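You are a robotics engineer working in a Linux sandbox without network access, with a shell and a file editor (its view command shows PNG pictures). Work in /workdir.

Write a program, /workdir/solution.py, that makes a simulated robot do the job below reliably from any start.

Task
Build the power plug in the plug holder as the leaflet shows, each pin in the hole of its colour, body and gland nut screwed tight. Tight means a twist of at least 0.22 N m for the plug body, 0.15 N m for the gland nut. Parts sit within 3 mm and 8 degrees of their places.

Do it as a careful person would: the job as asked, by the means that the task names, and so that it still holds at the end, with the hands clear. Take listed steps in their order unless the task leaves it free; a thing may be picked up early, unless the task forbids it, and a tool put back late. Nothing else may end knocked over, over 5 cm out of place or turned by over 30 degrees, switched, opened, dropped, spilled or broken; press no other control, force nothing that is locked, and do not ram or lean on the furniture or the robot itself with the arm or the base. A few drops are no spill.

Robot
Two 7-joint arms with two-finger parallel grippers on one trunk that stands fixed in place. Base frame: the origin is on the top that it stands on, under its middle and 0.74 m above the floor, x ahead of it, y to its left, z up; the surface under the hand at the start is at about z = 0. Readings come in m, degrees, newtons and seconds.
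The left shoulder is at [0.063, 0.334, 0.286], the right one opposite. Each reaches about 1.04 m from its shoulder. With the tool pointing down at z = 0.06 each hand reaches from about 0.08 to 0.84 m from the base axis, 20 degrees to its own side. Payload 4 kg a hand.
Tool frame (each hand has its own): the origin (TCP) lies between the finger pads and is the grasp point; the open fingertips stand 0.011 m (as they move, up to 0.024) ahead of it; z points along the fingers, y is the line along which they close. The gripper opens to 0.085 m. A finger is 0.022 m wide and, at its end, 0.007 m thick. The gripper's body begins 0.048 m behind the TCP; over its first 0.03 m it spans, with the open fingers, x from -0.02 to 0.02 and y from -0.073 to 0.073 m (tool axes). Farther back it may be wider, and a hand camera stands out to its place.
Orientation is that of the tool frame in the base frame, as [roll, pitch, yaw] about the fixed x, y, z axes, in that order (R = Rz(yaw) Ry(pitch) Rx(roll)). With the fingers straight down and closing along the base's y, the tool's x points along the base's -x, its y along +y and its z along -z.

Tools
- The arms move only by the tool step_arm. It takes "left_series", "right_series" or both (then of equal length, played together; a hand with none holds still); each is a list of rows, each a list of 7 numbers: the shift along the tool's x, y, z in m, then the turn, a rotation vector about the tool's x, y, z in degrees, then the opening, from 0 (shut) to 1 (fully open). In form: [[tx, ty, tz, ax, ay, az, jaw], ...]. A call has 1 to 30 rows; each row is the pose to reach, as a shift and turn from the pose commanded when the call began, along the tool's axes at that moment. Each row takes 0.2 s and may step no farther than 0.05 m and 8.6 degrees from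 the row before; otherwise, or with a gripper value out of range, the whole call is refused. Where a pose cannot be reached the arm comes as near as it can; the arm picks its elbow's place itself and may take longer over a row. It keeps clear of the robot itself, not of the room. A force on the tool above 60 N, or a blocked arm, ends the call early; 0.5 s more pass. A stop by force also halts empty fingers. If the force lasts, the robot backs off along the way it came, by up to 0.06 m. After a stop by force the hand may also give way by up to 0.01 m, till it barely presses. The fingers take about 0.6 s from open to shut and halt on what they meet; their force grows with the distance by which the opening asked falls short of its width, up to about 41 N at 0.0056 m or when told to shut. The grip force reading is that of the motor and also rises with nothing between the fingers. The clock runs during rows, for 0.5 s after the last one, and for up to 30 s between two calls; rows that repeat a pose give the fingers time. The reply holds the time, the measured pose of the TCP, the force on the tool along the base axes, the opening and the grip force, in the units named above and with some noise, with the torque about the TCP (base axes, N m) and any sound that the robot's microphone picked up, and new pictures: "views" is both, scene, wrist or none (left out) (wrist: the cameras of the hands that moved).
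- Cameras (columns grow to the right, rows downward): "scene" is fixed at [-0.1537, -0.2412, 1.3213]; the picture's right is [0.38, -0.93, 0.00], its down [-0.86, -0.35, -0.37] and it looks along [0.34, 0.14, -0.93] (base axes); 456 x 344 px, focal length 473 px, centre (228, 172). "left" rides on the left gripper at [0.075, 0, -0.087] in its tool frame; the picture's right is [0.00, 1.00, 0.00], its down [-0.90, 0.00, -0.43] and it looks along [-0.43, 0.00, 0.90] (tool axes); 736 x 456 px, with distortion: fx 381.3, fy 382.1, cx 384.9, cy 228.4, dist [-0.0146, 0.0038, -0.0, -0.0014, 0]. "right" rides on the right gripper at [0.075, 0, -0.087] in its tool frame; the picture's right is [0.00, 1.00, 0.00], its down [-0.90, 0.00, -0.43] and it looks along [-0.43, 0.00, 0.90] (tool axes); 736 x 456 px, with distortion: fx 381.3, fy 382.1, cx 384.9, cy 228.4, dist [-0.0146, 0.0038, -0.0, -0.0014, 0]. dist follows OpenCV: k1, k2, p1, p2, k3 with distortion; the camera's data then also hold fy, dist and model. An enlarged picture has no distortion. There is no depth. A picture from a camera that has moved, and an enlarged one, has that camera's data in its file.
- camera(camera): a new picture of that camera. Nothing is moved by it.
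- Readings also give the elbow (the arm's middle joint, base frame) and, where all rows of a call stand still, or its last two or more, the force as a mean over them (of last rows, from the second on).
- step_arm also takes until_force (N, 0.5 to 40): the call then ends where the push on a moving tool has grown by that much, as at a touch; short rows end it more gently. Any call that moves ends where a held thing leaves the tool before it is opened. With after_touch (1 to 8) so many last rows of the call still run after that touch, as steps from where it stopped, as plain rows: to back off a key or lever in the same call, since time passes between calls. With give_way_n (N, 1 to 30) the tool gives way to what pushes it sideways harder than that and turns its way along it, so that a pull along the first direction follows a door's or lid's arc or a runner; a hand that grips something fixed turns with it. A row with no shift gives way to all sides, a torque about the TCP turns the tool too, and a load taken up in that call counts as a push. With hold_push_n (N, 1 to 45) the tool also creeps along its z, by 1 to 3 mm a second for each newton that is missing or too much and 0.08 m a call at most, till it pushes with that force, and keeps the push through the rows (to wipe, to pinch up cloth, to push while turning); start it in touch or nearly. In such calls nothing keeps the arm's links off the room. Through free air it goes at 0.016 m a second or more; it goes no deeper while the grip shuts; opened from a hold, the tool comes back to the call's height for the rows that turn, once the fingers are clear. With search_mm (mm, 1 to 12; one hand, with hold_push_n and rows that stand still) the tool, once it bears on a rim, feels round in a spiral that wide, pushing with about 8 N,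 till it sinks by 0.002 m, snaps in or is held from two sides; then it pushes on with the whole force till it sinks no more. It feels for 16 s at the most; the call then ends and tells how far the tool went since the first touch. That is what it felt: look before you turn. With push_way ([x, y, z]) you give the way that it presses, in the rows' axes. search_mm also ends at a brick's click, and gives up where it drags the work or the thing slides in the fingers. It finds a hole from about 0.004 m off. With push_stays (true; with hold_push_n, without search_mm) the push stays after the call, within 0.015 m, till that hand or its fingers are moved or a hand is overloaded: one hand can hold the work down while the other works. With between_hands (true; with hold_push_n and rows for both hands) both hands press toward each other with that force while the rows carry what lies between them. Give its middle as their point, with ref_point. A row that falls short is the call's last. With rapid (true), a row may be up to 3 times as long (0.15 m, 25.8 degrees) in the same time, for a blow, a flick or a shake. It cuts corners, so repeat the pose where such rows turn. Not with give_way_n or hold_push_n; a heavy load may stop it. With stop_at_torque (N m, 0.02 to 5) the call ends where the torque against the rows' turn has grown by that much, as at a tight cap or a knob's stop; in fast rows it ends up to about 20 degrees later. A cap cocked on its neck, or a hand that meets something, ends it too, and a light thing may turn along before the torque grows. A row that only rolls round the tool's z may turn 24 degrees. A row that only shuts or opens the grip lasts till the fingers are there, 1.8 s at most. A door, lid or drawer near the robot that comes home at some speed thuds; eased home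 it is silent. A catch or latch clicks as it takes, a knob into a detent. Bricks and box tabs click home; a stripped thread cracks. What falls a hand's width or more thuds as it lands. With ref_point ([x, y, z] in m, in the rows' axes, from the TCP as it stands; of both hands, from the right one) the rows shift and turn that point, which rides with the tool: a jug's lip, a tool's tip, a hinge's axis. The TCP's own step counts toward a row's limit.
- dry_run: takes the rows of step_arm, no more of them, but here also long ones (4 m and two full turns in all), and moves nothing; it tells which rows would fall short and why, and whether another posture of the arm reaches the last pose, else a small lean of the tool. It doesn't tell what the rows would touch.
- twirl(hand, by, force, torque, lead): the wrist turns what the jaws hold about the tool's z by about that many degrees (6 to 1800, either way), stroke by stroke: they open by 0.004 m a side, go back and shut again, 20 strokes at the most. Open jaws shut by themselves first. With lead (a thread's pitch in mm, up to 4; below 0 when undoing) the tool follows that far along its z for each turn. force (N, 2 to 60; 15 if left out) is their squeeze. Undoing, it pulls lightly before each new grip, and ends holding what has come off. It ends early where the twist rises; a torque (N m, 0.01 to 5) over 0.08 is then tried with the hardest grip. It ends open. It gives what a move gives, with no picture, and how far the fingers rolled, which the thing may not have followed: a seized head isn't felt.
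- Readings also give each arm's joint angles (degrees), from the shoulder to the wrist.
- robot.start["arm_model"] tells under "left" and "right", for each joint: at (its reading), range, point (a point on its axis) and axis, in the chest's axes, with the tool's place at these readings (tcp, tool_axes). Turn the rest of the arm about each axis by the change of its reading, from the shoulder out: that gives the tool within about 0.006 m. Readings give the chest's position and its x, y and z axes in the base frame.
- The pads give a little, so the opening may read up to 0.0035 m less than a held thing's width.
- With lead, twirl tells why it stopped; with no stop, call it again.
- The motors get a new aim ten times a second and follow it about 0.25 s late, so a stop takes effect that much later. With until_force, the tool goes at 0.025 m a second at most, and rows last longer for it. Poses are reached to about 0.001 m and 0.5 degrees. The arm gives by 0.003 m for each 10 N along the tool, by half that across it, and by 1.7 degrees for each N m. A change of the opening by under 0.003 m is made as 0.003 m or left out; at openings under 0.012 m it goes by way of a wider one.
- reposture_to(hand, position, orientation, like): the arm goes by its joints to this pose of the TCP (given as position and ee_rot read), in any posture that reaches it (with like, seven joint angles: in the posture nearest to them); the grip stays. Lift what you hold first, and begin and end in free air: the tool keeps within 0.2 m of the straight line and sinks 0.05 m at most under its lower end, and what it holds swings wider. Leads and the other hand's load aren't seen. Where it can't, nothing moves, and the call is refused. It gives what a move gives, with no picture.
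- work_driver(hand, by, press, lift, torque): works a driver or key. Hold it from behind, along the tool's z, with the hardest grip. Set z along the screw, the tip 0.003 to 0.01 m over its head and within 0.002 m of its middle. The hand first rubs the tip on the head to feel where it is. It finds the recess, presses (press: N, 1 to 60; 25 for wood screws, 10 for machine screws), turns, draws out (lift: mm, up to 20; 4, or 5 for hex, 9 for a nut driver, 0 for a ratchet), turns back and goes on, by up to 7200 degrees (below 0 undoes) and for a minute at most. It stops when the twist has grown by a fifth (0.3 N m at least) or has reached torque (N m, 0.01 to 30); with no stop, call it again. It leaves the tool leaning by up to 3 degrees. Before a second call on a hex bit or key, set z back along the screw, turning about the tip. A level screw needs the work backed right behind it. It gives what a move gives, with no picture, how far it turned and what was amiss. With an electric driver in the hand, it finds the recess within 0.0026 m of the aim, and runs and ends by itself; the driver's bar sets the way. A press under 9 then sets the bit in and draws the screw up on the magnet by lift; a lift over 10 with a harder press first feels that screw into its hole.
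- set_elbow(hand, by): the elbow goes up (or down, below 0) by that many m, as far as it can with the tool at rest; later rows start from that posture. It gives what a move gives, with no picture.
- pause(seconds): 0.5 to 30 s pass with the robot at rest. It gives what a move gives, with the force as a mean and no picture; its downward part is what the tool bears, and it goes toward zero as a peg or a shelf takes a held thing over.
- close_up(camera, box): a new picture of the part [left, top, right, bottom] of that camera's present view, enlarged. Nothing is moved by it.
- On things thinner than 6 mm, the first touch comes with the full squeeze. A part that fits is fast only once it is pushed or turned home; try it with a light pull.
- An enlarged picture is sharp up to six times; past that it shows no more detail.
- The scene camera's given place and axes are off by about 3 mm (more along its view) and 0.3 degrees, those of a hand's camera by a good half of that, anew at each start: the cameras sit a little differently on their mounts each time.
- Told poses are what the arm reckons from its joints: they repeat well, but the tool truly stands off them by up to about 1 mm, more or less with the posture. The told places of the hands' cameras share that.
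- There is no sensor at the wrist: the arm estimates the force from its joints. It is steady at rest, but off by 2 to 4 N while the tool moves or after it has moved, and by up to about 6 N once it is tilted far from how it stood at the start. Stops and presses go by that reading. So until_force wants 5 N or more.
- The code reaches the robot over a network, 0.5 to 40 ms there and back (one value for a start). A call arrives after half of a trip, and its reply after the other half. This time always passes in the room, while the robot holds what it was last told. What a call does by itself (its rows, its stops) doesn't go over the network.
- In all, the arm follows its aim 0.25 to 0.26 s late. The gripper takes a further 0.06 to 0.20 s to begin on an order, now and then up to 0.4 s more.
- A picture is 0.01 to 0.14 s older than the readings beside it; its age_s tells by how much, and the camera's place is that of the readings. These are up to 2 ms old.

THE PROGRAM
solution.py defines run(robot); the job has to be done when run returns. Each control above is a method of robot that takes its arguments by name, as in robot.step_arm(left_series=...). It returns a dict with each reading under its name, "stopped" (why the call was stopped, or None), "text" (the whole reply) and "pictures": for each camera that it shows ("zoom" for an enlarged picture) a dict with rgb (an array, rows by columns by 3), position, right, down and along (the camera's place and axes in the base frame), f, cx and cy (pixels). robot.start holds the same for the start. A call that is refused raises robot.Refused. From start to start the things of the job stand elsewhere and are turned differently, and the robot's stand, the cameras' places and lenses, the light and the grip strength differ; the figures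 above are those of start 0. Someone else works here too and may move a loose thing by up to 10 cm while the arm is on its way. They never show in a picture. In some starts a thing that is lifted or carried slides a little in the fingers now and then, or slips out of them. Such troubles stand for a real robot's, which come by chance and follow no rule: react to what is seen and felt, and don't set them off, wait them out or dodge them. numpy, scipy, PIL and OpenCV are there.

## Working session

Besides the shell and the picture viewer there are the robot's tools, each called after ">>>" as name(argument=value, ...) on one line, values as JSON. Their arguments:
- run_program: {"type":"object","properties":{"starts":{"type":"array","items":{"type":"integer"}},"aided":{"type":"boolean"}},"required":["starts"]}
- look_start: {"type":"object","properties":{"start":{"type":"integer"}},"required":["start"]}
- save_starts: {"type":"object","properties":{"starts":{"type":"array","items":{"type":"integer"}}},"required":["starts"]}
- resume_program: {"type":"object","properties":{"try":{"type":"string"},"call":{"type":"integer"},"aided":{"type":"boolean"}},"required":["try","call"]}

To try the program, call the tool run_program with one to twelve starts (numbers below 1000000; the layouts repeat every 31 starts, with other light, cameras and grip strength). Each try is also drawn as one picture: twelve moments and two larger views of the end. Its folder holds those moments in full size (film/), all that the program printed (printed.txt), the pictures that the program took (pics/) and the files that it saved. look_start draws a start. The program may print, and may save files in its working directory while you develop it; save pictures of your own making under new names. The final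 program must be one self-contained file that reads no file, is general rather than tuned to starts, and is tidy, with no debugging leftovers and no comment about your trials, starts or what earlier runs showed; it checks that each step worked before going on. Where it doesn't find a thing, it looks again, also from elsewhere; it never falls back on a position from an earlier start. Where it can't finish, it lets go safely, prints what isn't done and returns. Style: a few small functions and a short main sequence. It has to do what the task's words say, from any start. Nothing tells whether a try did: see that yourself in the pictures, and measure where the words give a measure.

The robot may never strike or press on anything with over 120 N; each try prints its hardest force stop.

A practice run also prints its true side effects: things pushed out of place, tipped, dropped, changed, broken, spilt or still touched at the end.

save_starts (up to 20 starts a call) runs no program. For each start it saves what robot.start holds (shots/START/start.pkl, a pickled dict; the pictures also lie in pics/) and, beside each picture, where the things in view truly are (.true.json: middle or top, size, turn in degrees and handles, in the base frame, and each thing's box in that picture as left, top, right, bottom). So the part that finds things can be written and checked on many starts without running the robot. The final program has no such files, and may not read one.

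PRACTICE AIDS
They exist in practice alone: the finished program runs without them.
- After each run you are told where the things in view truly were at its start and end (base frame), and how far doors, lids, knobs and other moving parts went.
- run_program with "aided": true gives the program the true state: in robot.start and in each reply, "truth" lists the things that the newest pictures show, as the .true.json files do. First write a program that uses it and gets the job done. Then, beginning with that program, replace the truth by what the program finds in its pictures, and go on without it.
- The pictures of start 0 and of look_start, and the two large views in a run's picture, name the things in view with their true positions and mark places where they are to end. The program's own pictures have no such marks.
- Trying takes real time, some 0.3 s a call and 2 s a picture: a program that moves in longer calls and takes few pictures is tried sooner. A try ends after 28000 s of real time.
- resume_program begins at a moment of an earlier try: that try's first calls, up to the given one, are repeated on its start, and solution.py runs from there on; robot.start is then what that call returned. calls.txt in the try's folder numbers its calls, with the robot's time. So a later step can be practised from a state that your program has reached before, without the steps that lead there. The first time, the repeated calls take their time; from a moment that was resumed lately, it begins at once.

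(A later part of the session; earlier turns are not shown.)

```bash
cd /workdir && cat src/7_job.py
```

```text
# ---------------------------------------------------------------- the plug

@dataclass(eq=False)
class Part(Thing):
    """A part of the plug. Heights are above its own bottom."""
    width: float  # between the fingers
    hold: float  # how far down the fingers take it
    base: Thing  # what it goes onto
    seat: np.ndarray  # its pose on the base
    clear: float  # how far down there is room for the fingers once it is seated
    slack: float  # so far above its seat it has surely entered
    spins: int = 0  # in how many turns it fits; 0 for any
    thread: tuple = None  # lead (mm), travel and twist
    last_seen = None
    misses = 0
    fell = verified = cramped = upset = on_plug = tight = False

    is_pin = property(lambda self: isinstance(self.shape, Pin))
    lying = property(lambda self: 45 < tilt(self.pose) < 135)
    on_mat = property(lambda self: carry(self.pose, self.shape.hull)[:, 2].min() < 0.004)
    loose = property(lambda self: self.width + (0.008 if self.cramped else 0.016))
    place = property(lambda self: self.base.pose @ self.seat @ lift(-self.thread[1] if self.tight else 0))

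    def fills(self, opening):
        return 0.4 * self.width < opening < self.width + 0.005

    def misturn(self, spin):
        """By how much a spin about its axis is off the nearest one that makes no difference."""
        return wrap(spin, 360 / self.spins) if self.spins else 0

    def lose(self, point):
        self.pose, self.last_seen, self.fell, self.verified, self.on_plug = None, point, True, False, False

    def slip(self, point):
        """The part left the fingers at the point. It may have dropped into its place, or a pin back into the rack."""
        there, back = (np.linalg.norm((pose[:3, 3] - point)[:2]) for pose in (self.place, self.pose))
        if there < 0.04:
            self.pose, self.on_plug, self.fell = self.place, True, True
        elif back > 0.1 or not self.is_pin:
            self.lose(point)

    def doubt(self, pose):
        """How far the loose part may be off the pose, in mm and degrees along its own axes."""
        if 45 < tilt(pose) < 135:
            return [1, 5, 5, 8, 4, 0.01] if abs(pose[2, 1]) < 0.7 else [5, 1, 5, 4, 8, 0.01]
        return [5, 5, 1, *2 * [3 if self.fell else 0.3], 8 if self.spins else 0.01]

    def grasps(self, lean):
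        """Tool poses with that lean that take the part as it lies."""
        if self.lying:
            spots = carry(self.pose, [(0, 0, z) for z in ((0.076, 0.048, 0.03, 0.012) if self.is_pin else [self.hold + 0.005])])
            spots[:, 2] = np.maximum(spots[:, 2] - 0.008, 0.001)
            spots, yaws = map(frame, spots), np.degrees(np.arctan2(self.pose[1, 2], self.pose[0, 2])) + np.array([0, 180])
        else:
            upright = self.pose @ lift(self.hold)
            spots = [upright if tilt(self.pose) < 90 else self.pose @ lift(min(0.016, self.shape.height - 0.003)) @ turn("x", 180)]
            yaws = [yaw for yaw in range(0, 360, 15) if self.shape is not CARRIER or abs(wrap(yaw, 180)) <= 45]
        corner = frame((-0.007 * np.sign(lean), 0.0268 * (self.shape is RING), -Fingers(self.width).tip))
        return [spot @ lift(0.004 * abs(np.sin(np.radians(lean)))) @ pointing(yaw, lean) @ corner for spot in spots for yaw in yaws]

    def lowest(self, grasp):
        """The height of the fingertips' lowest corner on the part."""
        return carry(grasp, [(x, 0, Fingers(self.width).tip) for x in (-0.01, 0.01)])[:, 2].min()

    def seatable(self, grasp):
        return abs(lean_of(grasp)) < 65 and self.clear - self.lowest(grasp) < self.slack - 0.001


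def plug(holder):
    """The parts in the leaflet's order."""
    shell = Part("shell", SHELL, "red", 0.0587, 0.032, holder, lift(0.010), 0.024, 0.003, spins=1)
    carrier = Part("carrier", CARRIER, "light", 0.0449, 0.021, shell, lift(0.044), 0.018, 0.009, spins=1)
    pins = [Part(f"{colour} pin", shape, "any", 0.0108, shape.height - 0.017, carrier,
                 frame(np.r_[hole, 50.5] / 1000) @ lift(-shape.height), shape.height + 0.002, 0.038)
            for colour, hole, shape in zip(PIN_COLOURS, HOLES, [EARTH_PIN] + 4 * [PIN])]
    body = Part("body", BODY, "light", 0.0583, 0.023, shell, lift(0.061), 0, 0.003, thread=(3, 0.006, 0.45))
    return [shell, carrier, *pins,
            Part("retainer", RETAINER, "yellow", 0.0484, 0.0025, carrier, lift(0.032), -0.01, 0.005, spins=5),
            Part("ring", RING, "yellow", 0.005, 0.003, shell, lift(0.047), 0.05, 0.055),
            body,
            Part("cage", CAGE, "light", 0.0275, 0.018, body, lift(0.064), 0.013, 0.009),
            Part("grommet", GROMMET, "black", 0.0268, 0.017, body, lift(0.072), 0.014, 0.009),
            Part("nut", NUT, "red", 0.0449, 0.012, body, lift(0.0745), 0, 0.003, thread=(2.5, 0.0065, 0.35))]


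def lean_of(tool):
    return np.degrees(np.arctan2(-tool[2, 0], -tool[2, 2]))


def yaw_of(tool):
    return np.degrees(np.arctan2(-tool[0, 1], tool[1, 1]))


def awkwardness(lean):
    return 0.03 * abs(lean) + 0.01 * max(lean, 0)


def cheapest(ways):
    return min(filter(None, ways), key=lambda way: way.cost, default=None)


def hooked(bearing):
    """The pose of a ring, on its seat, that hangs on the shell's neck with its high side at the bearing."""
    return turn("z", bearing) @ frame((-0.0013, 0, 0.012)) @ turn("y", -14) @ lift(-0.004)


def stripes(view, cage):
    """How strongly the near wall of the cage is striped towards its top."""
    eye = carry(inv(cage), view.eye)
    angles = np.arctan2(eye[1], eye[0]) + np.linspace(-1, 1, 60)
    band = np.c_[0.014 * np.cos(angles), 0.014 * np.sin(angles), 0.0195 + 0 * angles]
    return np.abs(np.diff(sample(view.rgb, view.pixels(carry(cage, band))).mean(1))).sum()


def tinted(view, part, hiding):
    """The share of the part's edges beside which the picture shows its colour."""
    pixels = view.pixels(visible_edges(view, [(part.shape, part.pose)], hiding)[:, 0])
    return sample(cv2.dilate(view.masks[part.colour], np.ones((9, 9))), pixels).mean()


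def keyed_by_colour(view, carrier):
    """The carrier's pose, turned by so many holes that their colours agree."""
    costs = colour_costs(view, carry(carrier, np.array([circle(6.3, 30, *hole)[:, 0] for hole in HOLES]) / 1000))
    return carrier @ turn("z", 72 * np.argmin([np.trace(np.roll(costs, -step, 0)) for step in range(5)]))


# ---------------------------------------------------------------- the job

class Job:
    VIEWPOINTS = [(0.28, -0.26, 180), (0.08, -0.14, 0), (0.28, 0.26, 180), (0.08, 0.14, 0), (0.16, 0.42, -120),
                  (0.3, 0, 180), (0.3, 0.42, -120), (0.16, -0.42, 120), (0.2, 0.1, 90), (0.2, -0.1, -90)]
    LEANS = (0, -15, 15, -30, 30, -45, 45, -60, 60)

    def __init__(self, robot):
        self.holder, self.rack = Thing("holder", HOLDER, "light"), Thing("rack", RACK, "light")
        self.parts, self.stack = plug(self.holder), [self.holder]
        self.bench = Bench([self.holder, self.rack, *self.parts])
        left, right = self.hands = [Hand(robot, side, self.bench) for side in ("left", "right")]
        left.other, right.other = right, left

    pieces = property(lambda self: [(thing.shape, thing.pose) for thing in self.stack])
    top = property(lambda self: max(thing.pose[2, 3] + thing.shape.height for thing in self.stack))

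    def reach(self, runs, openings, ignore=(), extra=0):
        """Bring whichever hand does it best to any of the runs, each of which may cost extra. Gives the way."""
        ways = []
        for hand in self.hands:
            for way, cost in zip(hand.ways(runs, openings, ignore), np.broadcast_to(extra, len(runs))):
                if way:
                    way.cost += cost + 0.4 * hand.parked
                    ways.append(way)
        if not ways:
            raise Trouble("neither hand has room there")
        way = cheapest(ways)
        way.hand.travel(way)
        return way

    # ------------------------------------------------------------ finding

    def aim_camera(self, point, yaw, distance=0.5, leans=(-25, 0)):
        """Bring a hand's camera to look at the point, if possible with that yaw and the first lean."""
        turns, leans = np.array(list(itertools.product(range(-180, 180, 20), leans))).T
        back = frame(-carry(Hand.CAMERA, (0, 0, distance)))
        runs = [[frame(point) @ pointing(yaw + angle, lean) @ back] for angle, lean in zip(turns, leans)]
        return self.reach(runs, [Fingers.OPEN], extra=0.015 * np.abs(turns) + 0.04 * np.abs(leans - leans[0])).hand

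    def search(self, things, viewpoints, first=1):
        """Look down from one viewpoint after another, the first few at least, till all things are found. Gives the views."""
        views = []
        for count, (x, y, yaw) in enumerate(viewpoints, 1):
            try:
                views.append(self.aim_camera((x, y, 0), yaw).glance())
                self.bench.note(views[-1])
            except Trouble as trouble:
                print(f"No look at [{x:.2f}, {y:.2f}]: {trouble}.")
            for thing in things * (count >= first):
                if thing.pose is None:
                    thing.pose = find(thing, views, self.bench, least=0.6 - 0.03 * (count - first))
            if all(thing.pose is not None for thing in things):
                break
        self.bench.chart()
        return views

    def survey(self):
        """Find all things, the holder's mark, and which pin stands where in the rack."""
        for hand in self.hands:
            x, y, z = hand.aim[:3, 3]
            hand.move(frame((x - 0.1, np.clip(y, -0.36, 0.36), z + 0.1), hand.aim[:3, :3]))
            hand.glance()
        loose = sorted((part for part in self.parts if not part.is_pin), key=lambda part: -part.shape.height)
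        things = [self.holder, self.rack, *loose]
        views = self.search(things, self.VIEWPOINTS, first=5)
        for thing in things:
            if thing.pose is None:
                raise Trouble(f"the {thing.name} can't be found")
        sides, mark = [self.holder.pose, self.holder.pose @ turn("z", 180)], circle(3, 10, x=43.3)[:, 0] / 1000
        self.holder.pose = max(sides, key=lambda pose: sum(sample(view.masks["yellow"], view.pixels(carry(pose, mark))).sum() for view in views))
        self.read_rack()

    def read_rack(self):
        for yaw in (180, 0, 90):
            hand = self.aim_camera(self.rack.centre + [0, 0, 0.04], heading(self.rack.pose) + yaw, 0.28, leans=[0])
            view = hand.look(RACK, self.rack.pose @ lift(0.03), margin=0.03)
            pieces = [(RACK, self.rack.pose), *((PIN, self.rack.pose @ socket) for socket in SOCKETS)]
            score, motion = fit(view, pieces, self.rack.pose, [4, 4, 1, 0.2, 0.2, 3], hand.fingers)
            if score > 0.3:
                self.rack.pose = motion @ self.rack.pose
                poses = [self.rack.pose @ socket for socket in SOCKETS]
                fronts = [0.0053 * (view.eye - pose[:3, 3]) / np.linalg.norm((view.eye - pose[:3, 3])[:2]) * [1, 1, 0] for pose in poses]
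                sleeves = [carry(pose, np.linspace((0, 0, 0.069), (0, 0, 0.079), 9)) + front for pose, front in zip(poses, fronts)]
                pins = [part for part in self.parts if part.is_pin]
                for socket, colour in zip(*linear_sum_assignment(colour_costs(view, np.array(sleeves)))):
                    pins[colour].pose = poses[socket]
                return
        raise Trouble("the pins don't show in the rack")

    def sight(self, hand, part, afresh):
        """Measure a loose part closely; afresh, also which way round it is. Tells whether it is there."""
        shape, anyhow = part.shape, afresh and (part.fell or tilt(part.pose) > 135)
        view = hand.look(shape, part.pose, margin=0.025 if anyhow else 0.012)
        hiding = hand.fingers + [(RACK, self.rack.pose)] + self.pieces * (not part.on_mat)
        fits = [measure(view, shape, [pose], part.doubt(pose), hiding) for pose in (tumbles(part) if anyhow else [part.pose])]
        if afresh and part.spins:
            ways_up = {round(tilt(pose) / 90): pose for _, pose in sorted(fits, key=lambda result: result[0])}
            fits = [measure(view, shape, likely_spins(view, shape, pose, hiding), [1, 1, 1, 0.3, 0.3, 4], hiding) for pose in ways_up.values()]
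        score, pose = best(fits)
        if score < (0.32 if anyhow else 0.25) or score < 0.55 and part.on_mat and match(view, part, pose)[0] < 0.3:
            return False
        if shape is CARRIER and tilt(pose) < 45:
            pose = keyed_by_colour(view, pose)
        if shape is CAGE:
            pose = max(pose, flipped(shape, pose), key=lambda pose: stripes(view, pose))
        part.pose, part.verified = pose, True
        return True

    def sight_stack(self, hand, hiding=()):
        """Measure the holder with all that is in it."""
        view = hand.look(HOLDER, self.holder.pose @ np.diag([0.8, 0.8, self.top / HOLDER.height, 1]), margin=0.004)
        score, motion = fit(view, self.pieces, self.holder.pose, [3, 3, 1, 0.2, 0.2, 2], [*hand.fingers, *hiding])
        if score < 0.25:
            hand.barred.append(hand.way.poses[0])
            raise Trouble("the plug doesn't show in the holder")
        for thing in self.stack:
            thing.pose = motion @ thing.pose
        return view, motion

    def sight_held(self, hand, part):
        """Measure how the part sits in the fingers, where it may have slid or swung."""
        pose = hand.pose @ inv(hand.grasp)
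        view, hiding = hand.look(part.shape, pose, margin=0.012), hand.fingers + self.pieces
        pivot = frame(carry(hand.pose, (0, 0, Fingers(part.width).tip - 0.008)), hand.pose[:3, :3])
        fits = []
        for slide, swing in ((0, 0), (0.004, 0), (0.008, 0), *((0.002, swing) for swing in (-0.16, -0.1, -0.05, 0.05, 0.1, 0.16))):
            start, doubt = lift(-slide) @ nudge([0, 0, 0, 0, swing, 0], pivot) @ pose, 2 if slide else 1
            score, motion = fit(view, [(part.shape, start)], pivot, doubt * np.array([1.5, 0.5, 1.5, 0.3, 2, 2 if part.spins else 0.3]), hiding)
            fits.append((score - 0.05 * doubt, motion @ start))
        score, pose = best(fits)
        if score < 0.2:
            raise Trouble(f"the {part.name} doesn't show in the fingers")
        hand.grasp = inv(pose) @ hand.pose
        return pose

    # ------------------------------------------------------------ planning

    def rise(self, part, grasp):
        """How far above its seat the part is clear of the plug, and the fingers are clear of the seated part."""
        return 0.012 + max(self.top - part.place[2, 3], part.shape.height - part.lowest(grasp))

    def placings(self, hand, part, grasps):
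        """For each grasp, the best way to seat the part: from beside the plug, where the camera sees both, over it and down."""
        spins = [turn("z", angle) for angle in range(0, 360, 360 // part.spins if part.spins else 15)]
        top, runs = np.r_[self.holder.pose[:2, 3], self.top], []
< truncated lines 275-332 >
...----------------------------------------- handling

    def dismiss(self, part):
        """The part is not where it was thought to be."""
        if part.fell and not part.verified:
            part.mistaken += (part.centre,)
        part.lose(part.centre)

    def find_again(self, part):
        """Look for a lost part, first where it was last seen.

        If it doesn't show, look on the plug next, or else push what looks most like it into the open."""
        views = self.search([part], [(*part.last_seen[:2], 180), (*part.last_seen[:2], 0), *self.VIEWPOINTS])
        if part.pose is None:
            part.mistaken, part.misses = (), part.misses + 1
            part.pose = find(part, views, self.bench, least=0.15)
            if part.pose is None or part.misses % 2 == 0:
                part.pose, part.on_plug = part.place, True
            else:
                self.shove(part)
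            raise Trouble(f"the {part.name} can't be found")
        for other in self.parts[self.parts.index(part) + 1:]:  # they may have been shifted as well
            pose = None if other.is_pin else find(other, views, self.bench, least=0.6)
            if pose is not None and np.linalg.norm(carry(pose, (0, 0, other.shape.height / 2)) - other.centre) > 0.008:
                other.pose, other.fell = pose, True

    def shove(self, part):
        """Push a part along the mat to where there is room to take it, with the fingers shut."""
        lanes = [(frame(part.centre * [1, 1, 0]) @ turn("z", bearing), length) for bearing in range(0, 360, 15) for length in (0.06, 0.11, 0.17)]
        goals = np.array([carry(lane, (length, 0, 0)) for lane, length in lanes])
        low = max(0.002, part.centre[2] / 3)
        tools = [(frame((0, side, max(low, 0.002 + abs(lean) / 5000))) @ pointing(yaw, lean) @ lift(-Fingers(0).tip), 50 * abs(side) + awkwardness(lean))
                 for side in (0, -0.007, 0.007) for yaw in range(0, 360, 90) for lean in (0, -12, 12, -45, 45)]
        runs, costs = [], []
        bulk = Fingers(0).balls()[Fingers(0).balls()[:, 3] > 0.01]
        for (lane, length), room, inland in zip(lanes, self.bench.room(goals, [part]), self.bench.room(goals, self.bench.things)):
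            back = carry(inv(lane) @ part.pose, part.shape.hull)[:, 0].min() - 0.025
            track = lane @ [*(frame((x, 0, 0)) for x in np.linspace(length - 0.03, back, 6)), frame((back, 0, 0.04)), frame((back, 0, 0.1))]
            for tool, cost in tools if inland > 0.03 else ():
                if (part.gap(carry_balls(track[-3:] @ tool, bulk)[..., :3]) > bulk[:, 3] + 0.004).all():
                    runs.append(track @ tool)
                    costs.append(cost + 10 * length - 70 * min(room, 0.09))
        self.dismiss(part)
        way = self.reach(runs, [0], extra=costs)
        hand, (end, *_, start, _, _) = way.hand, way.poses
        hand.grip(0)
        if hand.move(start, until_force=10, step=0.005) and hand.move(end, until_force=10, step=0.005):
            part.last_seen = end[:3, 3]
        hand.move(hand.aim @ lift(-0.08), step=0.02)

    def pick(self, part):
        """Look at the part from far and from near. If it lies as planned, take it."""
        way, planned = self.plan(part), part.pose
        if not way and not part.cramped:
            part.cramped = True
            return None
        if not way:
            try:
                there = self.sight(self.aim_camera(part.centre, 180, 0.25), part, True)
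            except Trouble:
                there = False
            return self.shove(part) if there else self.dismiss(part)
        hand, (tool, _, near, _) = way.hand, way.poses
        hand.travel(way)
        for afresh in (True, False):
            if not afresh:
                hand.move(near)
            if not self.sight(hand, part, afresh):
                return self.dismiss(part)
            spin = heading(inv(planned) @ part.pose)
            part.pose = part.pose @ turn("z", -spin if part.lying else part.misturn(spin) - spin)
            change = inv(planned) @ part.pose
            if np.linalg.norm(change[:3, 3]) > 0.006 or np.linalg.norm(rotvec(change)) > 8:
                return None
        tool, near = part.pose @ inv(planned) @ [tool, near]
        hand.jaw = part.loose
        hand.move(near, rest=2)
        hand.move(tool, until_force=10, step=0.005)
        if np.linalg.norm((hand.pose - tool)[:3, 3]) < 0.003:
            hand.grip(0)
            if part.fills(hand.opening):
                hand.held, hand.grasp, part.upset, part.misses = part, inv(part.pose) @ hand.pose, part.lying, 0
            else:
                hand.grip(part.loose)
        hand.move(near, step=0.02)
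        if not hand.held:
            hand.barred.append(way.poses[0])
            if part.on_mat:
                self.dismiss(part)
            raise Trouble(f"the fingers missed the {part.name}")

    def put(self, hand, part):
        """Put the held part on the plug; if this grasp won't do for that, set it down to take it anew."""
        fit_for_it = part.seatable(hand.grasp) and not (part.spins and part.upset)
        placing = fit_for_it and self.placings(hand, part, [hand.grasp])[0]
        part.misses += 1
        if placing and not (part.misses > 3 and self.settings(hand, part, hand.grasp)):
            hand.travel(placing)
            self.insert(hand, part)
        else:
            self.set_down(hand, part)

    def insert(self, hand, part):
        """Measure the held part and its place, lower it in, and let go if it has entered."""
        held = self.sight_held(hand, part)
        view, _ = self.sight_stack(hand, [(part.shape, held)])
        hiding = [piece for piece in self.pieces if piece[1] is not part.base.pose] + hand.fingers + [(part.shape, held)]
        score, pose = measure(view, part.base.shape, [part.base.pose], [0.5, 0.5, 0.2, 0.05, 0.05, 2], hiding)
        place = (pose if score > 0.3 else part.base.pose) @ part.seat
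        spin = heading(inv(place) @ held)
        seated = place @ turn("z", spin - part.misturn(spin)) @ hand.grasp
        above = lift(self.rise(part, hand.grasp)) @ seated
        hand.move(above, step=0.02)
        hand.move(lift(max(-0.003, part.clear - part.lowest(hand.grasp))) @ seated, until_force=10, step=0.004)
        if (hand.pose - seated)[2, 3] > part.slack:
            hand.feel_in(3 if part.misses < 3 else 5)
        if (hand.pose - seated)[2, 3] < part.slack:
            hand.let_go(part.loose)
            part.pose, part.on_plug, hand.jaw = place, True, Fingers.OPEN
        hand.move(above, step=0.02)
        if hand.held:
            raise Trouble(f"the {part.name} didn't go in")

    def set_down(self, hand, part):
        way = self.settings(hand, part, hand.grasp)
        if not way:
            raise Trouble(f"there is no room to set the {part.name} down")
        hand.travel(way)
        self.lay(hand, part)

    def lay(self, hand, part):
        """Lower the held part till it rests, let go and rise."""
        down = lift(-carry(hand.aim @ inv(hand.grasp), part.shape.hull)[:, 2].min()) @ hand.aim
        hand.move(lift(-0.003) @ down, until_force=8, step=0.003)
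        hand.let_go(part.loose)
        part.pose = down @ inv(hand.grasp)
        hand.move(lift(0.08) @ hand.aim, step=0.02)

    def over_plug(self, part, runs, openings=(Fingers.OPEN,), extra=0):
        """Bring a hand over the part on the plug along the best of the runs. Gives the hand, and the run as measured from there."""
        way = self.reach(runs, openings, [*self.stack, part], extra)
        motion = self.sight_stack(way.hand, [(part.shape, part.pose)])[1]
        part.pose = motion @ part.pose
        return way.hand, motion @ way.poses

    def check(self, part):
        """Measure the part on the plug, from another side after each miss. Tells whether it sits in its place."""
        swing = 90 * (part.misses > 1)
        yaws, yaw = np.arange(0, 360, 15), next(yaw_of(hand.aim) for hand in self.hands if not hand.parked)
        spot = frame((*self.holder.pose[:2, 3], max(self.top, part.place[2, 3] + part.shape.height) + 0.04))
        hand, _ = self.over_plug(part, [[spot @ pointing(yaw + angle, 0)] for angle in yaws], extra=0.02 * np.maximum(swing - np.abs(wrap(yaws)), 0))
        view = hand.look(part.shape, part.place @ lift(0.005), margin=0.012)
        hiding, least = hand.fingers + self.pieces, 0.25 if part.shape is CAGE else 0.38
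        if part.shape is RING:
            poses, spread = [part.place @ hooked(bearing) for bearing in range(0, 360, 45)], [0.7, 0.7, 2, 4, 4, 0.01]
        else:
            poses, spread = [part.place @ lift(height) for height in (0.008, 0.018)], [1, 1, 3, 1, 1, 3 if part.spins else 0.01]
        seated, raised = (measure(view, part.shape, some, spread, hiding) for some in ([part.place], poses))
        score, part.pose = best([(seated[0] + 0.03, seated[1]), raised])
        if score < least:
            cocked = [pose @ turn("zxz", [-bearing, 10, bearing]) for pose in poses[:2] for bearing in range(0, 360, 60)]
            score, part.pose = measure(view, part.shape, cocked, [1, 1, 3, 4, 4, spread[5]], hiding)
        if score < least or part.fell and tinted(view, part, hiding) < 0.7:
            part.lose(part.place[:3, 3])
            raise Trouble(f"the {part.name} doesn't show on the plug")
        change = inv(part.place) @ part.pose
        return abs(change[2, 3]) < 0.0025 and tilt(change) < 4

    def unhook(self, ring):
        """Stroke the low side of a ring that hangs on the shell's neck upwards, so that it comes level and drops."""
        low = np.degrees(np.arctan2(ring.pose[1, 2], ring.pose[0, 2]))
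        half, tip = Fingers.OPEN / 2, Fingers(Fingers.OPEN).tip
        path = [(0.025, 0.002), (0.033, 0.002), (half, 0.002), (half, 0.08)]
        choices = list(itertools.product(range(-40, 41, 10), (-90, 90), (0, -20, 20)))
        runs = [[frame(ring.place[:3, 3]) @ turn("z", low + side) @ frame((radius - half, 0, height + abs(lean) / 5000))
                 @ pointing(yaw, lean) @ lift(-tip) for radius, height in path] for side, yaw, lean in choices]
        hand, (pressed, near, beside, above) = self.over_plug(ring, runs, extra=np.abs(choices) @ [0.2, 0, 0.3])
        if hand.move(beside, until_force=10, step=0.005):
            hand.move(near, step=0.005)
            hand.move(pressed, until_force=10, step=0.001)
            touching = frame((pressed - near)[:3, 3] / 16) @ hand.aim
            hand.move(touching, lift(0.012) @ touching, step=0.001)
            hand.move(lift(0.012) @ beside, step=0.004)
        hand.move(above)

    def press_home(self, ring):
        """Press the ring down onto the shoulder with both fingertips. Tells whether it got there."""
        opening = 0.0545
        home = frame(ring.place[:3, 3]) @ lift(RING.height + Fingers(opening).tip)
        runs = [[home @ lift(height) @ pointing(yaw, 0) for height in (0, 0.07)] for yaw in range(0, 360, 15)]
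        hand, (home, above) = self.over_plug(ring, runs, [opening, Fingers.OPEN])
        hand.grip(opening)
        hand.move(lift(-0.003) @ home, until_force=10, step=0.004)
        there = (hand.pose - home)[2, 3] < 0.002
        hand.move(above, step=0.02)
        return there

    def screw(self, part):
        """Turn the part home, in short strokes so that the hand's camera stays clear."""
        lead, _, twist = part.thread
        grip = frame(part.pose[:3, 3]) @ lift(part.hold + Fingers(part.width).tip)
        yaws, strokes = np.array(list(itertools.product(range(0, 360, 15), (75, 50, 30)))).T
        runs = [[*(grip @ pointing(yaw - angle, 0) for angle in (stroke + 15, stroke / 2, -10, 0)),
                 lift(part.shape.height + 0.01) @ grip @ pointing(yaw, 0)] for yaw, stroke in zip(yaws, strokes)]
        hand, (end, *_, start, above) = self.over_plug(part, runs, [part.width, part.loose], extra=150 / strokes)
        stroke = round(rotvec(inv(start) @ end)[2]) - 15
        hand.jaw = part.loose
        hand.move(start, until_force=10, step=0.005)
        for _ in range(1800 // stroke):
            stopped = hand.call("twirl", hand=hand.side, by=stroke, force=20, torque=twist, lead=lead)
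            hand.aim, part.tight = hand.pose, "rose to the torque" in (stopped or "")
            hand.move(frame((*start[:2, 3], hand.pose[2, 3]), start[:3, :3]))
            if part.tight:
                break
        hand.jaw = Fingers.OPEN
        hand.move(above)

    def finish(self, part):
        """Look at a part that is on the plug and do what it still needs. Tells whether it needed nothing."""
        seated = self.check(part)
        if part.shape is RING and tilt(part.pose) < 11:
            part.misses += 1
            if self.press_home(part):
                part.pose = part.place
                return True
        elif seated and (part.tight or not part.thread):
            return True
        elif seated:
            self.screw(part)
        elif part.shape is RING:
            self.unhook(part)
        elif part.tight:
            raise Trouble(f"the {part.name} is tight but not home")
        else:
            part.on_plug = False
            raise Trouble(f"the {part.name} doesn't sit in its place")
        return False

    def build_in(self, part):
        """Take whichever step the part needs next, till it is in its place."""
        troubles = []
        for hand in self.hands:
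            hand.barred, hand.unreached = [], []
        for _ in range(40):
            try:
                hand = next((hand for hand in self.hands if hand.held), None)
                if hand:
                    self.put(hand, part)
                elif part.pose is None:
                    self.find_again(part)
                elif not part.on_plug:
                    self.pick(part)
                elif self.finish(part):
                    return self.stack.append(part)
            except Trouble as trouble:
                if troubles.count(str(trouble)) > 5:
                    raise
                troubles.append(str(trouble))
                print(f"Trying again: {trouble}.")
        raise Trouble(f"the {part.name} could not be built in")

    def withdraw(self):
        """Put down what is still held, in a good place or else just below, and draw the arms back."""
        for hand, step in itertools.product(self.hands, (self.set_down, self.lay, None)):
            try:
                if not step:
                    hand.park()
                elif hand.held:
                    step(hand, hand.held)
            except Trouble as trouble:
                print(f"While the {hand.side} hand withdrew: {trouble}.")


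def run(robot):
    job = Job(robot)
    try:
        job.survey()
        for part in job.parts:
            job.build_in(part)
    except Trouble as trouble:
        print(f"Not done: {', '.join(part.name for part in job.parts if part not in job.stack)}, because {trouble}.")
    job.withdraw()
```

```bash
cd /workdir && sed -n 268,336p src/7_job.py
```

```text
        """How far above its seat the part is clear of the plug, and the fingers are clear of the seated part."""
        return 0.012 + max(self.top - part.place[2, 3], part.shape.height - part.lowest(grasp))

    def placings(self, hand, part, grasps):
        """For each grasp, the best way to seat the part: from beside the plug, where the camera sees both, over it and down."""
        spins = [turn("z", angle) for angle in range(0, 360, 360 // part.spins if part.spins else 15)]
        top, runs = np.r_[self.holder.pose[:2, 3], self.top], []
        for grasp in grasps:
            column, row = np.int32(hand.lens.size * [0.52, 0.27])
            if silhouette(hand.camera(grasp), part.shape, np.eye(4))[:row + 20, column].any():
                column *= 0.45
            for spin in spins:
                seated = part.place @ spin @ grasp
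                above = lift(self.rise(part, grasp)) @ seated
                aside = top - hand.camera(above).at_height((column, row), self.top)
                runs.append([lift(max(0, part.clear - part.lowest(grasp))) @ seated, above, frame(aside / 2) @ above, frame(aside) @ above])
        ways = hand.ways(runs, [part.width, Fingers.OPEN], [*self.stack, part])
        return [cheapest(ways[start:start + len(spins)]) for start in range(0, len(ways), len(spins))]

    def settings(self, hand, part, grasp):
        """The best way to set the part down where both hands have room for it: upright if the grasp allows it."""
        spots = self.bench.GRID[::4, ::4]
        spots = spots[(self.bench.room(spots, [part]) > 0.06) & (spots[..., 0] > 0.1)]
        far = sum(np.abs(np.linalg.norm(spots - each.arm.base, axis=1) - 0.42) for each in (hand, *self.hands))
        for pose in [np.eye(4)] * (not part.is_pin) + [laid(part.shape), laid(part.shape) @ turn("z", 180)]:
            tool = pose @ turn("z", -yaw_of(grasp)) @ grasp
            later = [pointing(0, np.copysign(45, -pose[0, 2] * np.cos(np.radians(yaw_of(tool)))))] * int(tilt(pose) > 45)
            runs = [[frame(spot) @ turn("z", yaw) @ tool for tool in (*(frame(tool[:3, 3]) @ turn("z", yaw_of(tool)) @ each for each in later), lift(0.002) @ tool, lift(0.03) @ tool)]
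                    for spot in spots[np.argsort(far)[:12]] for yaw in range(0, 360, 30)]
            way = abs(lean_of(tool)) < 65 and cheapest(hand.ways(runs, [part.width, part.loose], [part]))
            if way:
                way.cost += 6 * (tilt(pose) > 45)
                return way
        return None

    def pickings(self, hand, part, lean):
        """The ways to take the part with that lean, the best first."""
        top, runs = carry(part.pose, part.shape.hull)[:, 2].max(), []
        for tool in part.grasps(lean):
            near = lift(top + 0.02 - carry(tool, (0, 0, Fingers(part.width).tip))[2]) @ tool
            for roll in (0, -15, 15, -30, 30) if part.cramped and part.lying and not part.is_pin else [0]:
                runs.append(part.pose @ turn("z", roll) @ inv(part.pose) @ [tool, lift(0.015) @ tool, near, near @ lift(-0.07)])
        ignore = [part] if part.on_mat else [part, *self.stack]
        return sorted(filter(None, hand.ways(runs, [part.width, part.loose], ignore)), key=lambda way: way.cost)

    def plan(self, part):
        """The best way to take the part so that it can be seated, or else so that it can be set down in a better place."""
        plans, ways = [], []
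        for lean, hand in itertools.product(self.LEANS, self.hands):
            if plans and min(cost for cost, _ in plans) < awkwardness(lean) + 1.2 and not part.lying:
                break
            picks = self.pickings(hand, part, lean)[:None if part.spins or part.lying else 2]
            ways += [(way.cost + awkwardness(lean), way) for way in picks[:1]]
            picks = [way for way in picks if part.seatable(inv(part.pose) @ way.poses[0]) and not (part.spins and part.lying)]
            for pick, placing in zip(picks, self.placings(hand, part, [inv(part.pose) @ way.poses[0] for way in picks])):
                if placing:
                    cost = pick.cost + placing.cost + 0.2 * hand.parked + awkwardness(lean) / 2 + awkwardness(lean_of(placing.poses[0]))
                    plans.append((cost + 0.1 * np.abs(placing.posture - pick.posture).max() * (part.spins == 1), pick))
        for cost, pick in ways if not plans else ():
            setting = self.settings(pick.hand, part, inv(part.pose) @ pick.poses[0])
            if setting:
                plans.append((cost + setting.cost, pick))
        return min(plans, key=lambda plan: plan[0], default=(0, None))[1]

    # ------------------------------------------------------------ handling

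    def dismiss(self, part):
        """The part is not where it was thought to be."""
        if part.fell and not part.verified:
```

```bash
cd /workdir && cat src/4_room.py src/5_finding.py
```

```text
# ---------------------------------------------------------------- room to move

def corner_gap(a, b):
    """The distance from a corner, given those from its two sides; below zero inside."""
    return np.hypot(np.maximum(a, 0), np.maximum(b, 0)) + np.minimum(np.maximum(a, b), 0)


def block_gap(points, block):
    """The distance of the points from a block (half length, half width, rounding, bottom, top)."""
    length, width, rounding, bottom, top = block
    side = corner_gap(np.abs(points[..., 0]) - length, np.abs(points[..., 1]) - width) - rounding
    return corner_gap(side, np.maximum(bottom - points[..., 2], points[..., 2] - top))


def ball_gap(balls, others):
    """The least distance between two sets of balls (x, y, z, radius)."""
    balls, others = balls[..., :, None, :], others[..., None, :, :]
    return (np.linalg.norm(balls[..., :3] - others[..., :3], axis=-1) - balls[..., 3] - others[..., 3]).min((-1, -2))


def carry_balls(poses, balls):
    centres = balls[:, :3] @ poses[..., :3, :3].swapaxes(-1, -2) + poses[..., None, :3, 3]
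    return np.concatenate([centres, np.broadcast_to(balls[:, 3:], centres.shape[:-1] + (1,))], -1)


def rod(start, end, radius, count):
    return np.insert(np.linspace(start, end, count, axis=-2), 3, radius, axis=-1)


@dataclass(eq=False)
class Thing:
    name: str
    shape: Shape
    colour: str
    pose = None  # while it is not known
    mistaken = ()  # places where something else was taken for it

    centre = property(lambda self: carry(self.pose, (0, 0, self.shape.height / 2)))

    def gap(self, points):
        local = carry(inv(self.pose), points)
        return np.min([block_gap(local, block) for block in self.shape.blocks], 0)


class Bench:
    """What stands on the bench, as far as it has been seen."""
    CELL = 0.01
    GRID = np.stack(np.meshgrid(np.arange(-0.5, 1, CELL), np.arange(-1.1, 1.1, CELL), 0.0, indexing="ij"), -1)[:, :, 0]
    MAST = [(np.eye(4), (0, 0, 0.052, 0, 0.05)), (np.eye(4), (0, 0, 0.035, 0, 0.1)),
            (frame((-0.02, 0, 0)), (0.093, 0.028, 0, 0.085, 0.11)), (frame((-0.12, 0, 0)), (0.04, 0.09, 0.06, 0.8, 1.1)),
            (lift(0.1) @ turn("y", -10.5) @ frame((-0.3, 0, 0)), (0.3, 0, 0.026, 0, 0.75))]  # no arm reaches round its back
    SLOPE = ((0, 0.04), (2, 0.07), (4, 0.11), (7, 0.28))  # how high the leaning leaflet may be, so many cells behind its foot

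    def __init__(self, things):
        self.things, self.feet = things, [np.zeros(3)]
        self.floor = 0.15  # nothing is known at first, so the arms stay high
        self.seen = self.mat = np.zeros(self.GRID.shape[:2], bool)
        self.pallor = np.zeros(self.mat.shape)
        self.fence_off(self.GRID[..., 0] > 0.4, -0.45, 0.5)

    def note(self, view):
        """Add what the view shows of the mat. The bench is the stretch of mat in front of the robot."""
        pixels = view.pixels(self.GRID)
        self.seen = self.seen | (view.shows(pixels) & (sample(view.masks["mat"], pixels) > 0.9))
        self.pallor += view.shows(pixels) * sample(view.masks["light"] - view.masks["yellow"], pixels)
        patches = label(binary_opening(self.seen))[0]
        front = patches[np.linalg.norm(self.GRID - [0.2, 0, 0], axis=-1) < 0.25]
        self.mat = binary_fill_holes(self.seen & binary_dilation(patches == np.bincount(front[front > 0], minlength=1).argmax()))

    def chart(self):
        """Fence off what is not mat, now that all things on it are known."""
        across, self.floor = self.GRID[..., 1][self.mat], 0
        self.fence_off(~binary_fill_holes(self.mat | self.covered()) & (self.GRID[..., 0] > 0.3), across.min(initial=0), across.max(initial=0))

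    def fence_off(self, stock, right, left):
        """Keep the arms from the stock's cells and all behind them, from the next bench, and from the shelf at the left."""
        x, y, stock = self.GRID[..., 0], self.GRID[..., 1], np.logical_or.accumulate(stock)
        behind = [np.pad(stock, ((cells, 0), (0, 0)))[:len(stock)] for cells in range(19)]
        white = np.sum(self.pallor * (stock & ~behind[4] & (x > 0.32)), 0) > 0
        leaflet = binary_opening(white, iterations=15)
        zones = [(behind[cells], top) for cells, top in self.SLOPE]
        zones += [(stock & ~leaflet | (y < right - 0.05), 0.16), (behind[18] | (x > 0.05) & ((y < right - 0.25) | (y > left)), 2.0)]
        self.fences = [(self.CELL * (distance_transform_edt(~cells) - distance_transform_edt(cells)), top) for cells, top in zones]

    def cells(self, points):
        cell = np.round((points[..., :2] - self.GRID[0, 0, :2]) / self.CELL).astype(int)
        return tuple(np.moveaxis(np.clip(cell, 0, np.array(self.mat.shape) - 1), -1, 0))

    def others(self, ignore):
        return [thing for thing in self.things if thing.pose is not None and thing not in ignore]

    def covered(self, ignore=()):
        """The cells on which things stand, or the robot itself."""
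        gaps = [thing.gap(self.GRID + [0, 0, thing.centre[2]]) for thing in self.others(ignore)]
        return np.min(gaps + [np.linalg.norm(self.GRID - foot, axis=-1) - 0.06 for foot in self.feet], 0) < 0.012

    def room(self, points, ignore):
        """How far the mat is free round each point, but for the things to ignore."""
        return self.CELL * distance_transform_edt(self.mat & ~self.covered(ignore))[self.cells(points)]

    def detour(self, line, part):
        """The shifts that bend a line so that the part is carried round other things rather than over them."""
        share, pulls = np.linspace(0, 1, len(line))[:, None], np.array(list(itertools.product(np.arange(-3, 4) / 10, repeat=4)))[:, None]
        shifts = 3 * share * (1 - share) * (pulls[..., :2] * (1 - share) + pulls[..., 2:] * share)
        tolls = 1 + 20 * np.exp(-self.room(line + shifts, [part]) / 0.03)
        return shifts[np.sum(tolls * np.linalg.norm(np.gradient(line + shifts, axis=1), axis=2), 1).argmin()]

    def gap(self, balls, ignore=()):
        """The distance of each ball from whatever stands about, but for the things to ignore."""
        points, cells = balls[..., :3], self.cells(balls)
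        gaps = np.min([corner_gap(fence[cells], points[..., 2] - top) for fence, top in self.fences], 0)
        for pose, block in self.MAST:
            gaps = np.minimum(gaps, block_gap(carry(inv(pose), points), block))
        low = points[..., 2] - balls[..., 3] < 0.24
        near = gaps[low]
        for thing in self.others(ignore):
            near = np.minimum(near, thing.gap(points[low]))
        gaps[low] = near
        return np.minimum(gaps, points[..., 2] - self.floor) - balls[..., 3]


class Arm:
    """An arm's joints, from the robot's own model."""
    MARGINS = np.radians([4, 4, 4, 2, 4, 3, 8])

    def __init__(self, model, chest):
        self.at = np.radians(model["at"])
        self.low, self.high = np.radians(model["range"]).T + [self.MARGINS, -self.MARGINS]
        self.low[5] = np.radians(25)  # the wrist stays bent the same way
        self.points = np.array(model["point"]) + chest
        self.axes = np.array(model["axis"]) / np.linalg.norm(model["axis"], axis=1)[:, None]
        self.tool = frame(np.array(model["tcp"]) + chest, Rotation.from_matrix(np.array(model["tool_axes"]).T).as_matrix())
        self.base = self.points[0] * [1, 1, 0]
        self.column = np.vstack([rod(self.base + [0, 0, 0.02], self.base + [0, 0, 0.22], 0.05, 9),
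                                 [*self.base[:2], self.points[1, 2], 0.068], [*(self.base + [-0.05, 0, 0.03]), 0.045]])
        low, high = self.low.copy(), self.high.copy()
        low[1:3], high[2] = np.radians([-40, -25]), np.radians(25)
        self.stock = np.random.default_rng(0).uniform(low, high, (30000, 7))
        self.index = KDTree(self.traits(self.forward(self.stock)[2]))

    @staticmethod
    def traits(tools):
        return np.hstack([tools[:, :3, 3] - 0.31 * tools[:, :3, 2], 0.15 * tools[:, :3, 2], 0.08 * tools[:, :3, 0]])

    def forward(self, postures):
        """The joints' places and axes, and the tool's pose, for each posture."""
        spin, shift = np.tile(np.eye(3), (len(postures), 1, 1)), np.zeros((len(postures), 3))
        points, axes = [], []
        for point, axis, angles in zip(self.points, self.axes, (postures - self.at).T[..., None, None]):
            points.append(spin @ point + shift)
            axes.append(spin @ axis)
            cross = np.cross(np.eye(3), axis)
            spin = spin @ (np.eye(3) + np.sin(angles) * cross + (1 - np.cos(angles)) * (cross @ cross))
            shift = points[-1] - spin @ point
        tools = np.tile(np.eye(4), (len(postures), 1, 1))
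        tools[:, :3, :3], tools[:, :3, 3] = spin @ self.tool[:3, :3], spin @ self.tool[:3, 3] + shift
        return np.stack(points, 1), np.stack(axes, 1), tools

    def guesses(self, goals, count):
        """Postures with the elbow up that bring the tool near each goal."""
        return self.stock[self.index.query(self.traits(goals), count)[1]].reshape(-1, 7)

    def solve(self, goals, postures):
        """The postures near the given ones that reach the goals, and which of them do."""
        postures, left = postures.copy(), np.arange(len(goals))
        for _ in range(25):
            points, axes, tools = self.forward(postures[left])
            spins = Rotation.from_matrix(goals[left, :3, :3] @ tools[:, :3, :3].swapaxes(1, 2)).as_rotvec()
            miss = np.hstack([goals[left, :3, 3] - tools[:, :3, 3], 0.3 * spins])
            gain = np.concatenate([np.cross(axes, tools[:, None, :3, 3] - points), 0.3 * axes], 2)
            step = (gain @ np.linalg.solve(gain.swapaxes(1, 2) @ gain + 1e-4 * np.eye(6), miss[..., None]))[..., 0]
            step /= np.maximum(1, np.abs(step).max(1, keepdims=True) / 0.4)
            postures[left] = np.clip(postures[left] + step, self.low, self.high)
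            left = left[np.linalg.norm(miss, axis=1) > 5e-4]
            if not len(left):
                break
        return postures, ~np.isin(np.arange(len(goals)), left)

    def links(self, postures):
        """Balls that cover the upper arm, the forearm and the wrist; and the tool's poses."""
        points, _, tools = self.forward(postures)
        return (rod(points[:, 1], points[:, 3], 0.06, 9), rod(points[:, 3], points[:, 5], 0.055, 8)[:, 1:],
                rod(points[:, 5], tools[:, :3, 3] - 0.15 * tools[:, :3, 2], 0.048, 6)[:, 1:], tools)



# ---------------------------------------------------------------- finding things on the mat

def silhouette(camera, shape, pose):
    mask = np.zeros(camera.size[::-1], np.uint8)
    for hull in shape.hulls:
        corners = np.clip(camera.pixels(carry(pose, hull)), -3000, 3000)
        cv2.fillConvexPoly(mask, cv2.convexHull(np.int32(16 * corners)), 1, shift=4)
    return mask


def match(view, thing, pose, reach=3, grain=1):
    """How well the thing's colour gives way to the mat at its silhouette, and the pose within reach where it does best.

    Reach and grain are in mm. The score is 1 at best, 0 where the place is hidden, and below 0 where there is only mat."""
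    points = carry(pose, thing.shape.hull)
    pixels, middle, reach = view.pixels(points), points.mean(0), reach // grain
    scale = view.pixel_size(middle) / grain
    if scale <= 0 or not view.shows(pixels).any() or np.ptp(pixels) * scale > 2000:
        return 0.0, pose
    size = np.int32(scale * np.ptp(pixels, axis=0)) + 14
    crop = np.array([[scale, 0, 7 - scale * pixels[:, 0].min()], [0, scale, 7 - scale * pixels[:, 1].min()], [0, 0, 1]])
    inside = silhouette(view.but(lens=crop @ view.lens, size=size), thing.shape, pose)
    depth = cv2.distanceTransform(inside, cv2.DIST_L2, 3) - cv2.distanceTransform(1 - inside, cv2.DIST_L2, 3)
    rim, surround = (depth > 1.2) & (depth < 3), (depth < -1.5) & (depth > -5)
    colour, mat = (cv2.warpAffine(view.masks[name], crop[:2] + [0, 0, reach], size + 2 * reach) for name in (thing.colour, "mat"))
    filled, free, empty = (cv2.matchTemplate(mask, np.float32(band / band.sum()), cv2.TM_CCORR)
                           for mask, band in ((colour, rim), (mat, surround), (mat * (1 - colour), rim)))
    _, score, _, shift = cv2.minMaxLoc(filled * free - 0.7 * empty)
    return score, frame(view.at_height(view.pixels(middle) + (np.array(shift) - reach) / scale, middle[2]) - middle) @ pose


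def patches(view, thing, others, bench):
    """The middle, and the doubt about it (mm), of each patch of the thing's colour that the others don't explain."""
    mask = np.uint8(view.masks[thing.colour])
    for other in others:
        mask[binary_dilation(silhouette(view, other.shape, other.pose), iterations=2)] = 0
    off_mat, size = Bench.CELL * distance_transform_edt(~bench.mat), 1000 * np.ptp(thing.shape.hull, axis=0).max()
    for left, top, width, height, area in cv2.connectedComponentsWithStats(mask)[2][1:]:
        middle = view.at_height([left + width / 2, top + height / 2], 0.015)
        scale = view.pixel_size(middle)
        extent = scale * max(width, height)
        if 0.3 * size < extent < 2.5 * size + 30 and area * scale ** 2 > 4 * size and off_mat[bench.cells(middle)] < 0.07:
            yield middle * [1, 1, 0], int(min(10 + abs(extent - size) / 2, 70))


def laid(shape):
    """The pose of a shape that lies on its side, along x."""
    return lift(shape.radius) @ turn("y", 90) @ lift(-shape.height / 2)


def flipped(shape, pose):
    return pose @ lift(shape.height) @ turn("x", 180)


def rests(shape):
    """The poses in which a shape can rest on the mat at the origin."""
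    spins = [turn("z", angle) for angle in range(0, 360, 15)]
    if shape in (HOLDER, RACK):
        return spins[:12]
    if shape.height < shape.radius:
        return spins[:1]
    return [spins[0], flipped(shape, spins[0])] * (not isinstance(shape, Pin)) + [spin @ laid(shape) for spin in spins]


def tumbles(thing):
    """The poses in which a fallen thing may lie at its place: any way up, and propped up on any side."""
    shape, poses = thing.shape, [thing.pose, flipped(thing.shape, thing.pose)][:len(rests(thing.shape))]
    propped = [turn("zxz", [-yaw, 15, yaw]) @ pose for yaw in range(0, 360, 60) for pose in poses]
    for pose in rests(shape) + propped:
        x, y, _ = thing.centre - carry(pose, (0, 0, shape.height / 2))
        poses.append(frame((x, y, -carry(pose, shape.hull)[:, 2].min())) @ pose)
    return poses


def find(thing, views, bench, least):
    """The pose in which the thing shows best in one view and is not missing in another, or None."""
    found = [(least, None)]
    others = bench.others([thing])
    for view in views:
        for middle, reach in patches(view, thing, others, bench):
            guesses = [match(view, thing, frame(middle) @ rest, reach, grain=2) for rest in rests(thing.shape)]
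            for score, pose in (guesses[0], best(guesses)):
                pivot = frame(carry(pose, (0, 0, thing.shape.height / 2)))
                free = isinstance(thing.shape, Pin) or all(other.gap(pivot[:3, 3]) > 0.004 for other in others)
                free &= all(np.linalg.norm(pivot[:2, 3] - foot[:2]) > 0.05 for foot in bench.feet)
                if score > 0.15 and free and all(np.linalg.norm(pivot[:3, 3] - miss) > 0.015 for miss in thing.mistaken):
                    pose = best(match(view, thing, nudge([0, 0, 0, 0, 0, angle], pivot) @ pose, 6) for angle in np.arange(-4, 5) / 30)[1]
                    scores = [match(other, thing, pose)[0] for other in views]
                    found.append((max(scores) + min(0, *scores) + 0.04 * (tilt(pose) < 45) - 0.15 * (tilt(pose) > 135), pose))
    return best(found)[1]
```

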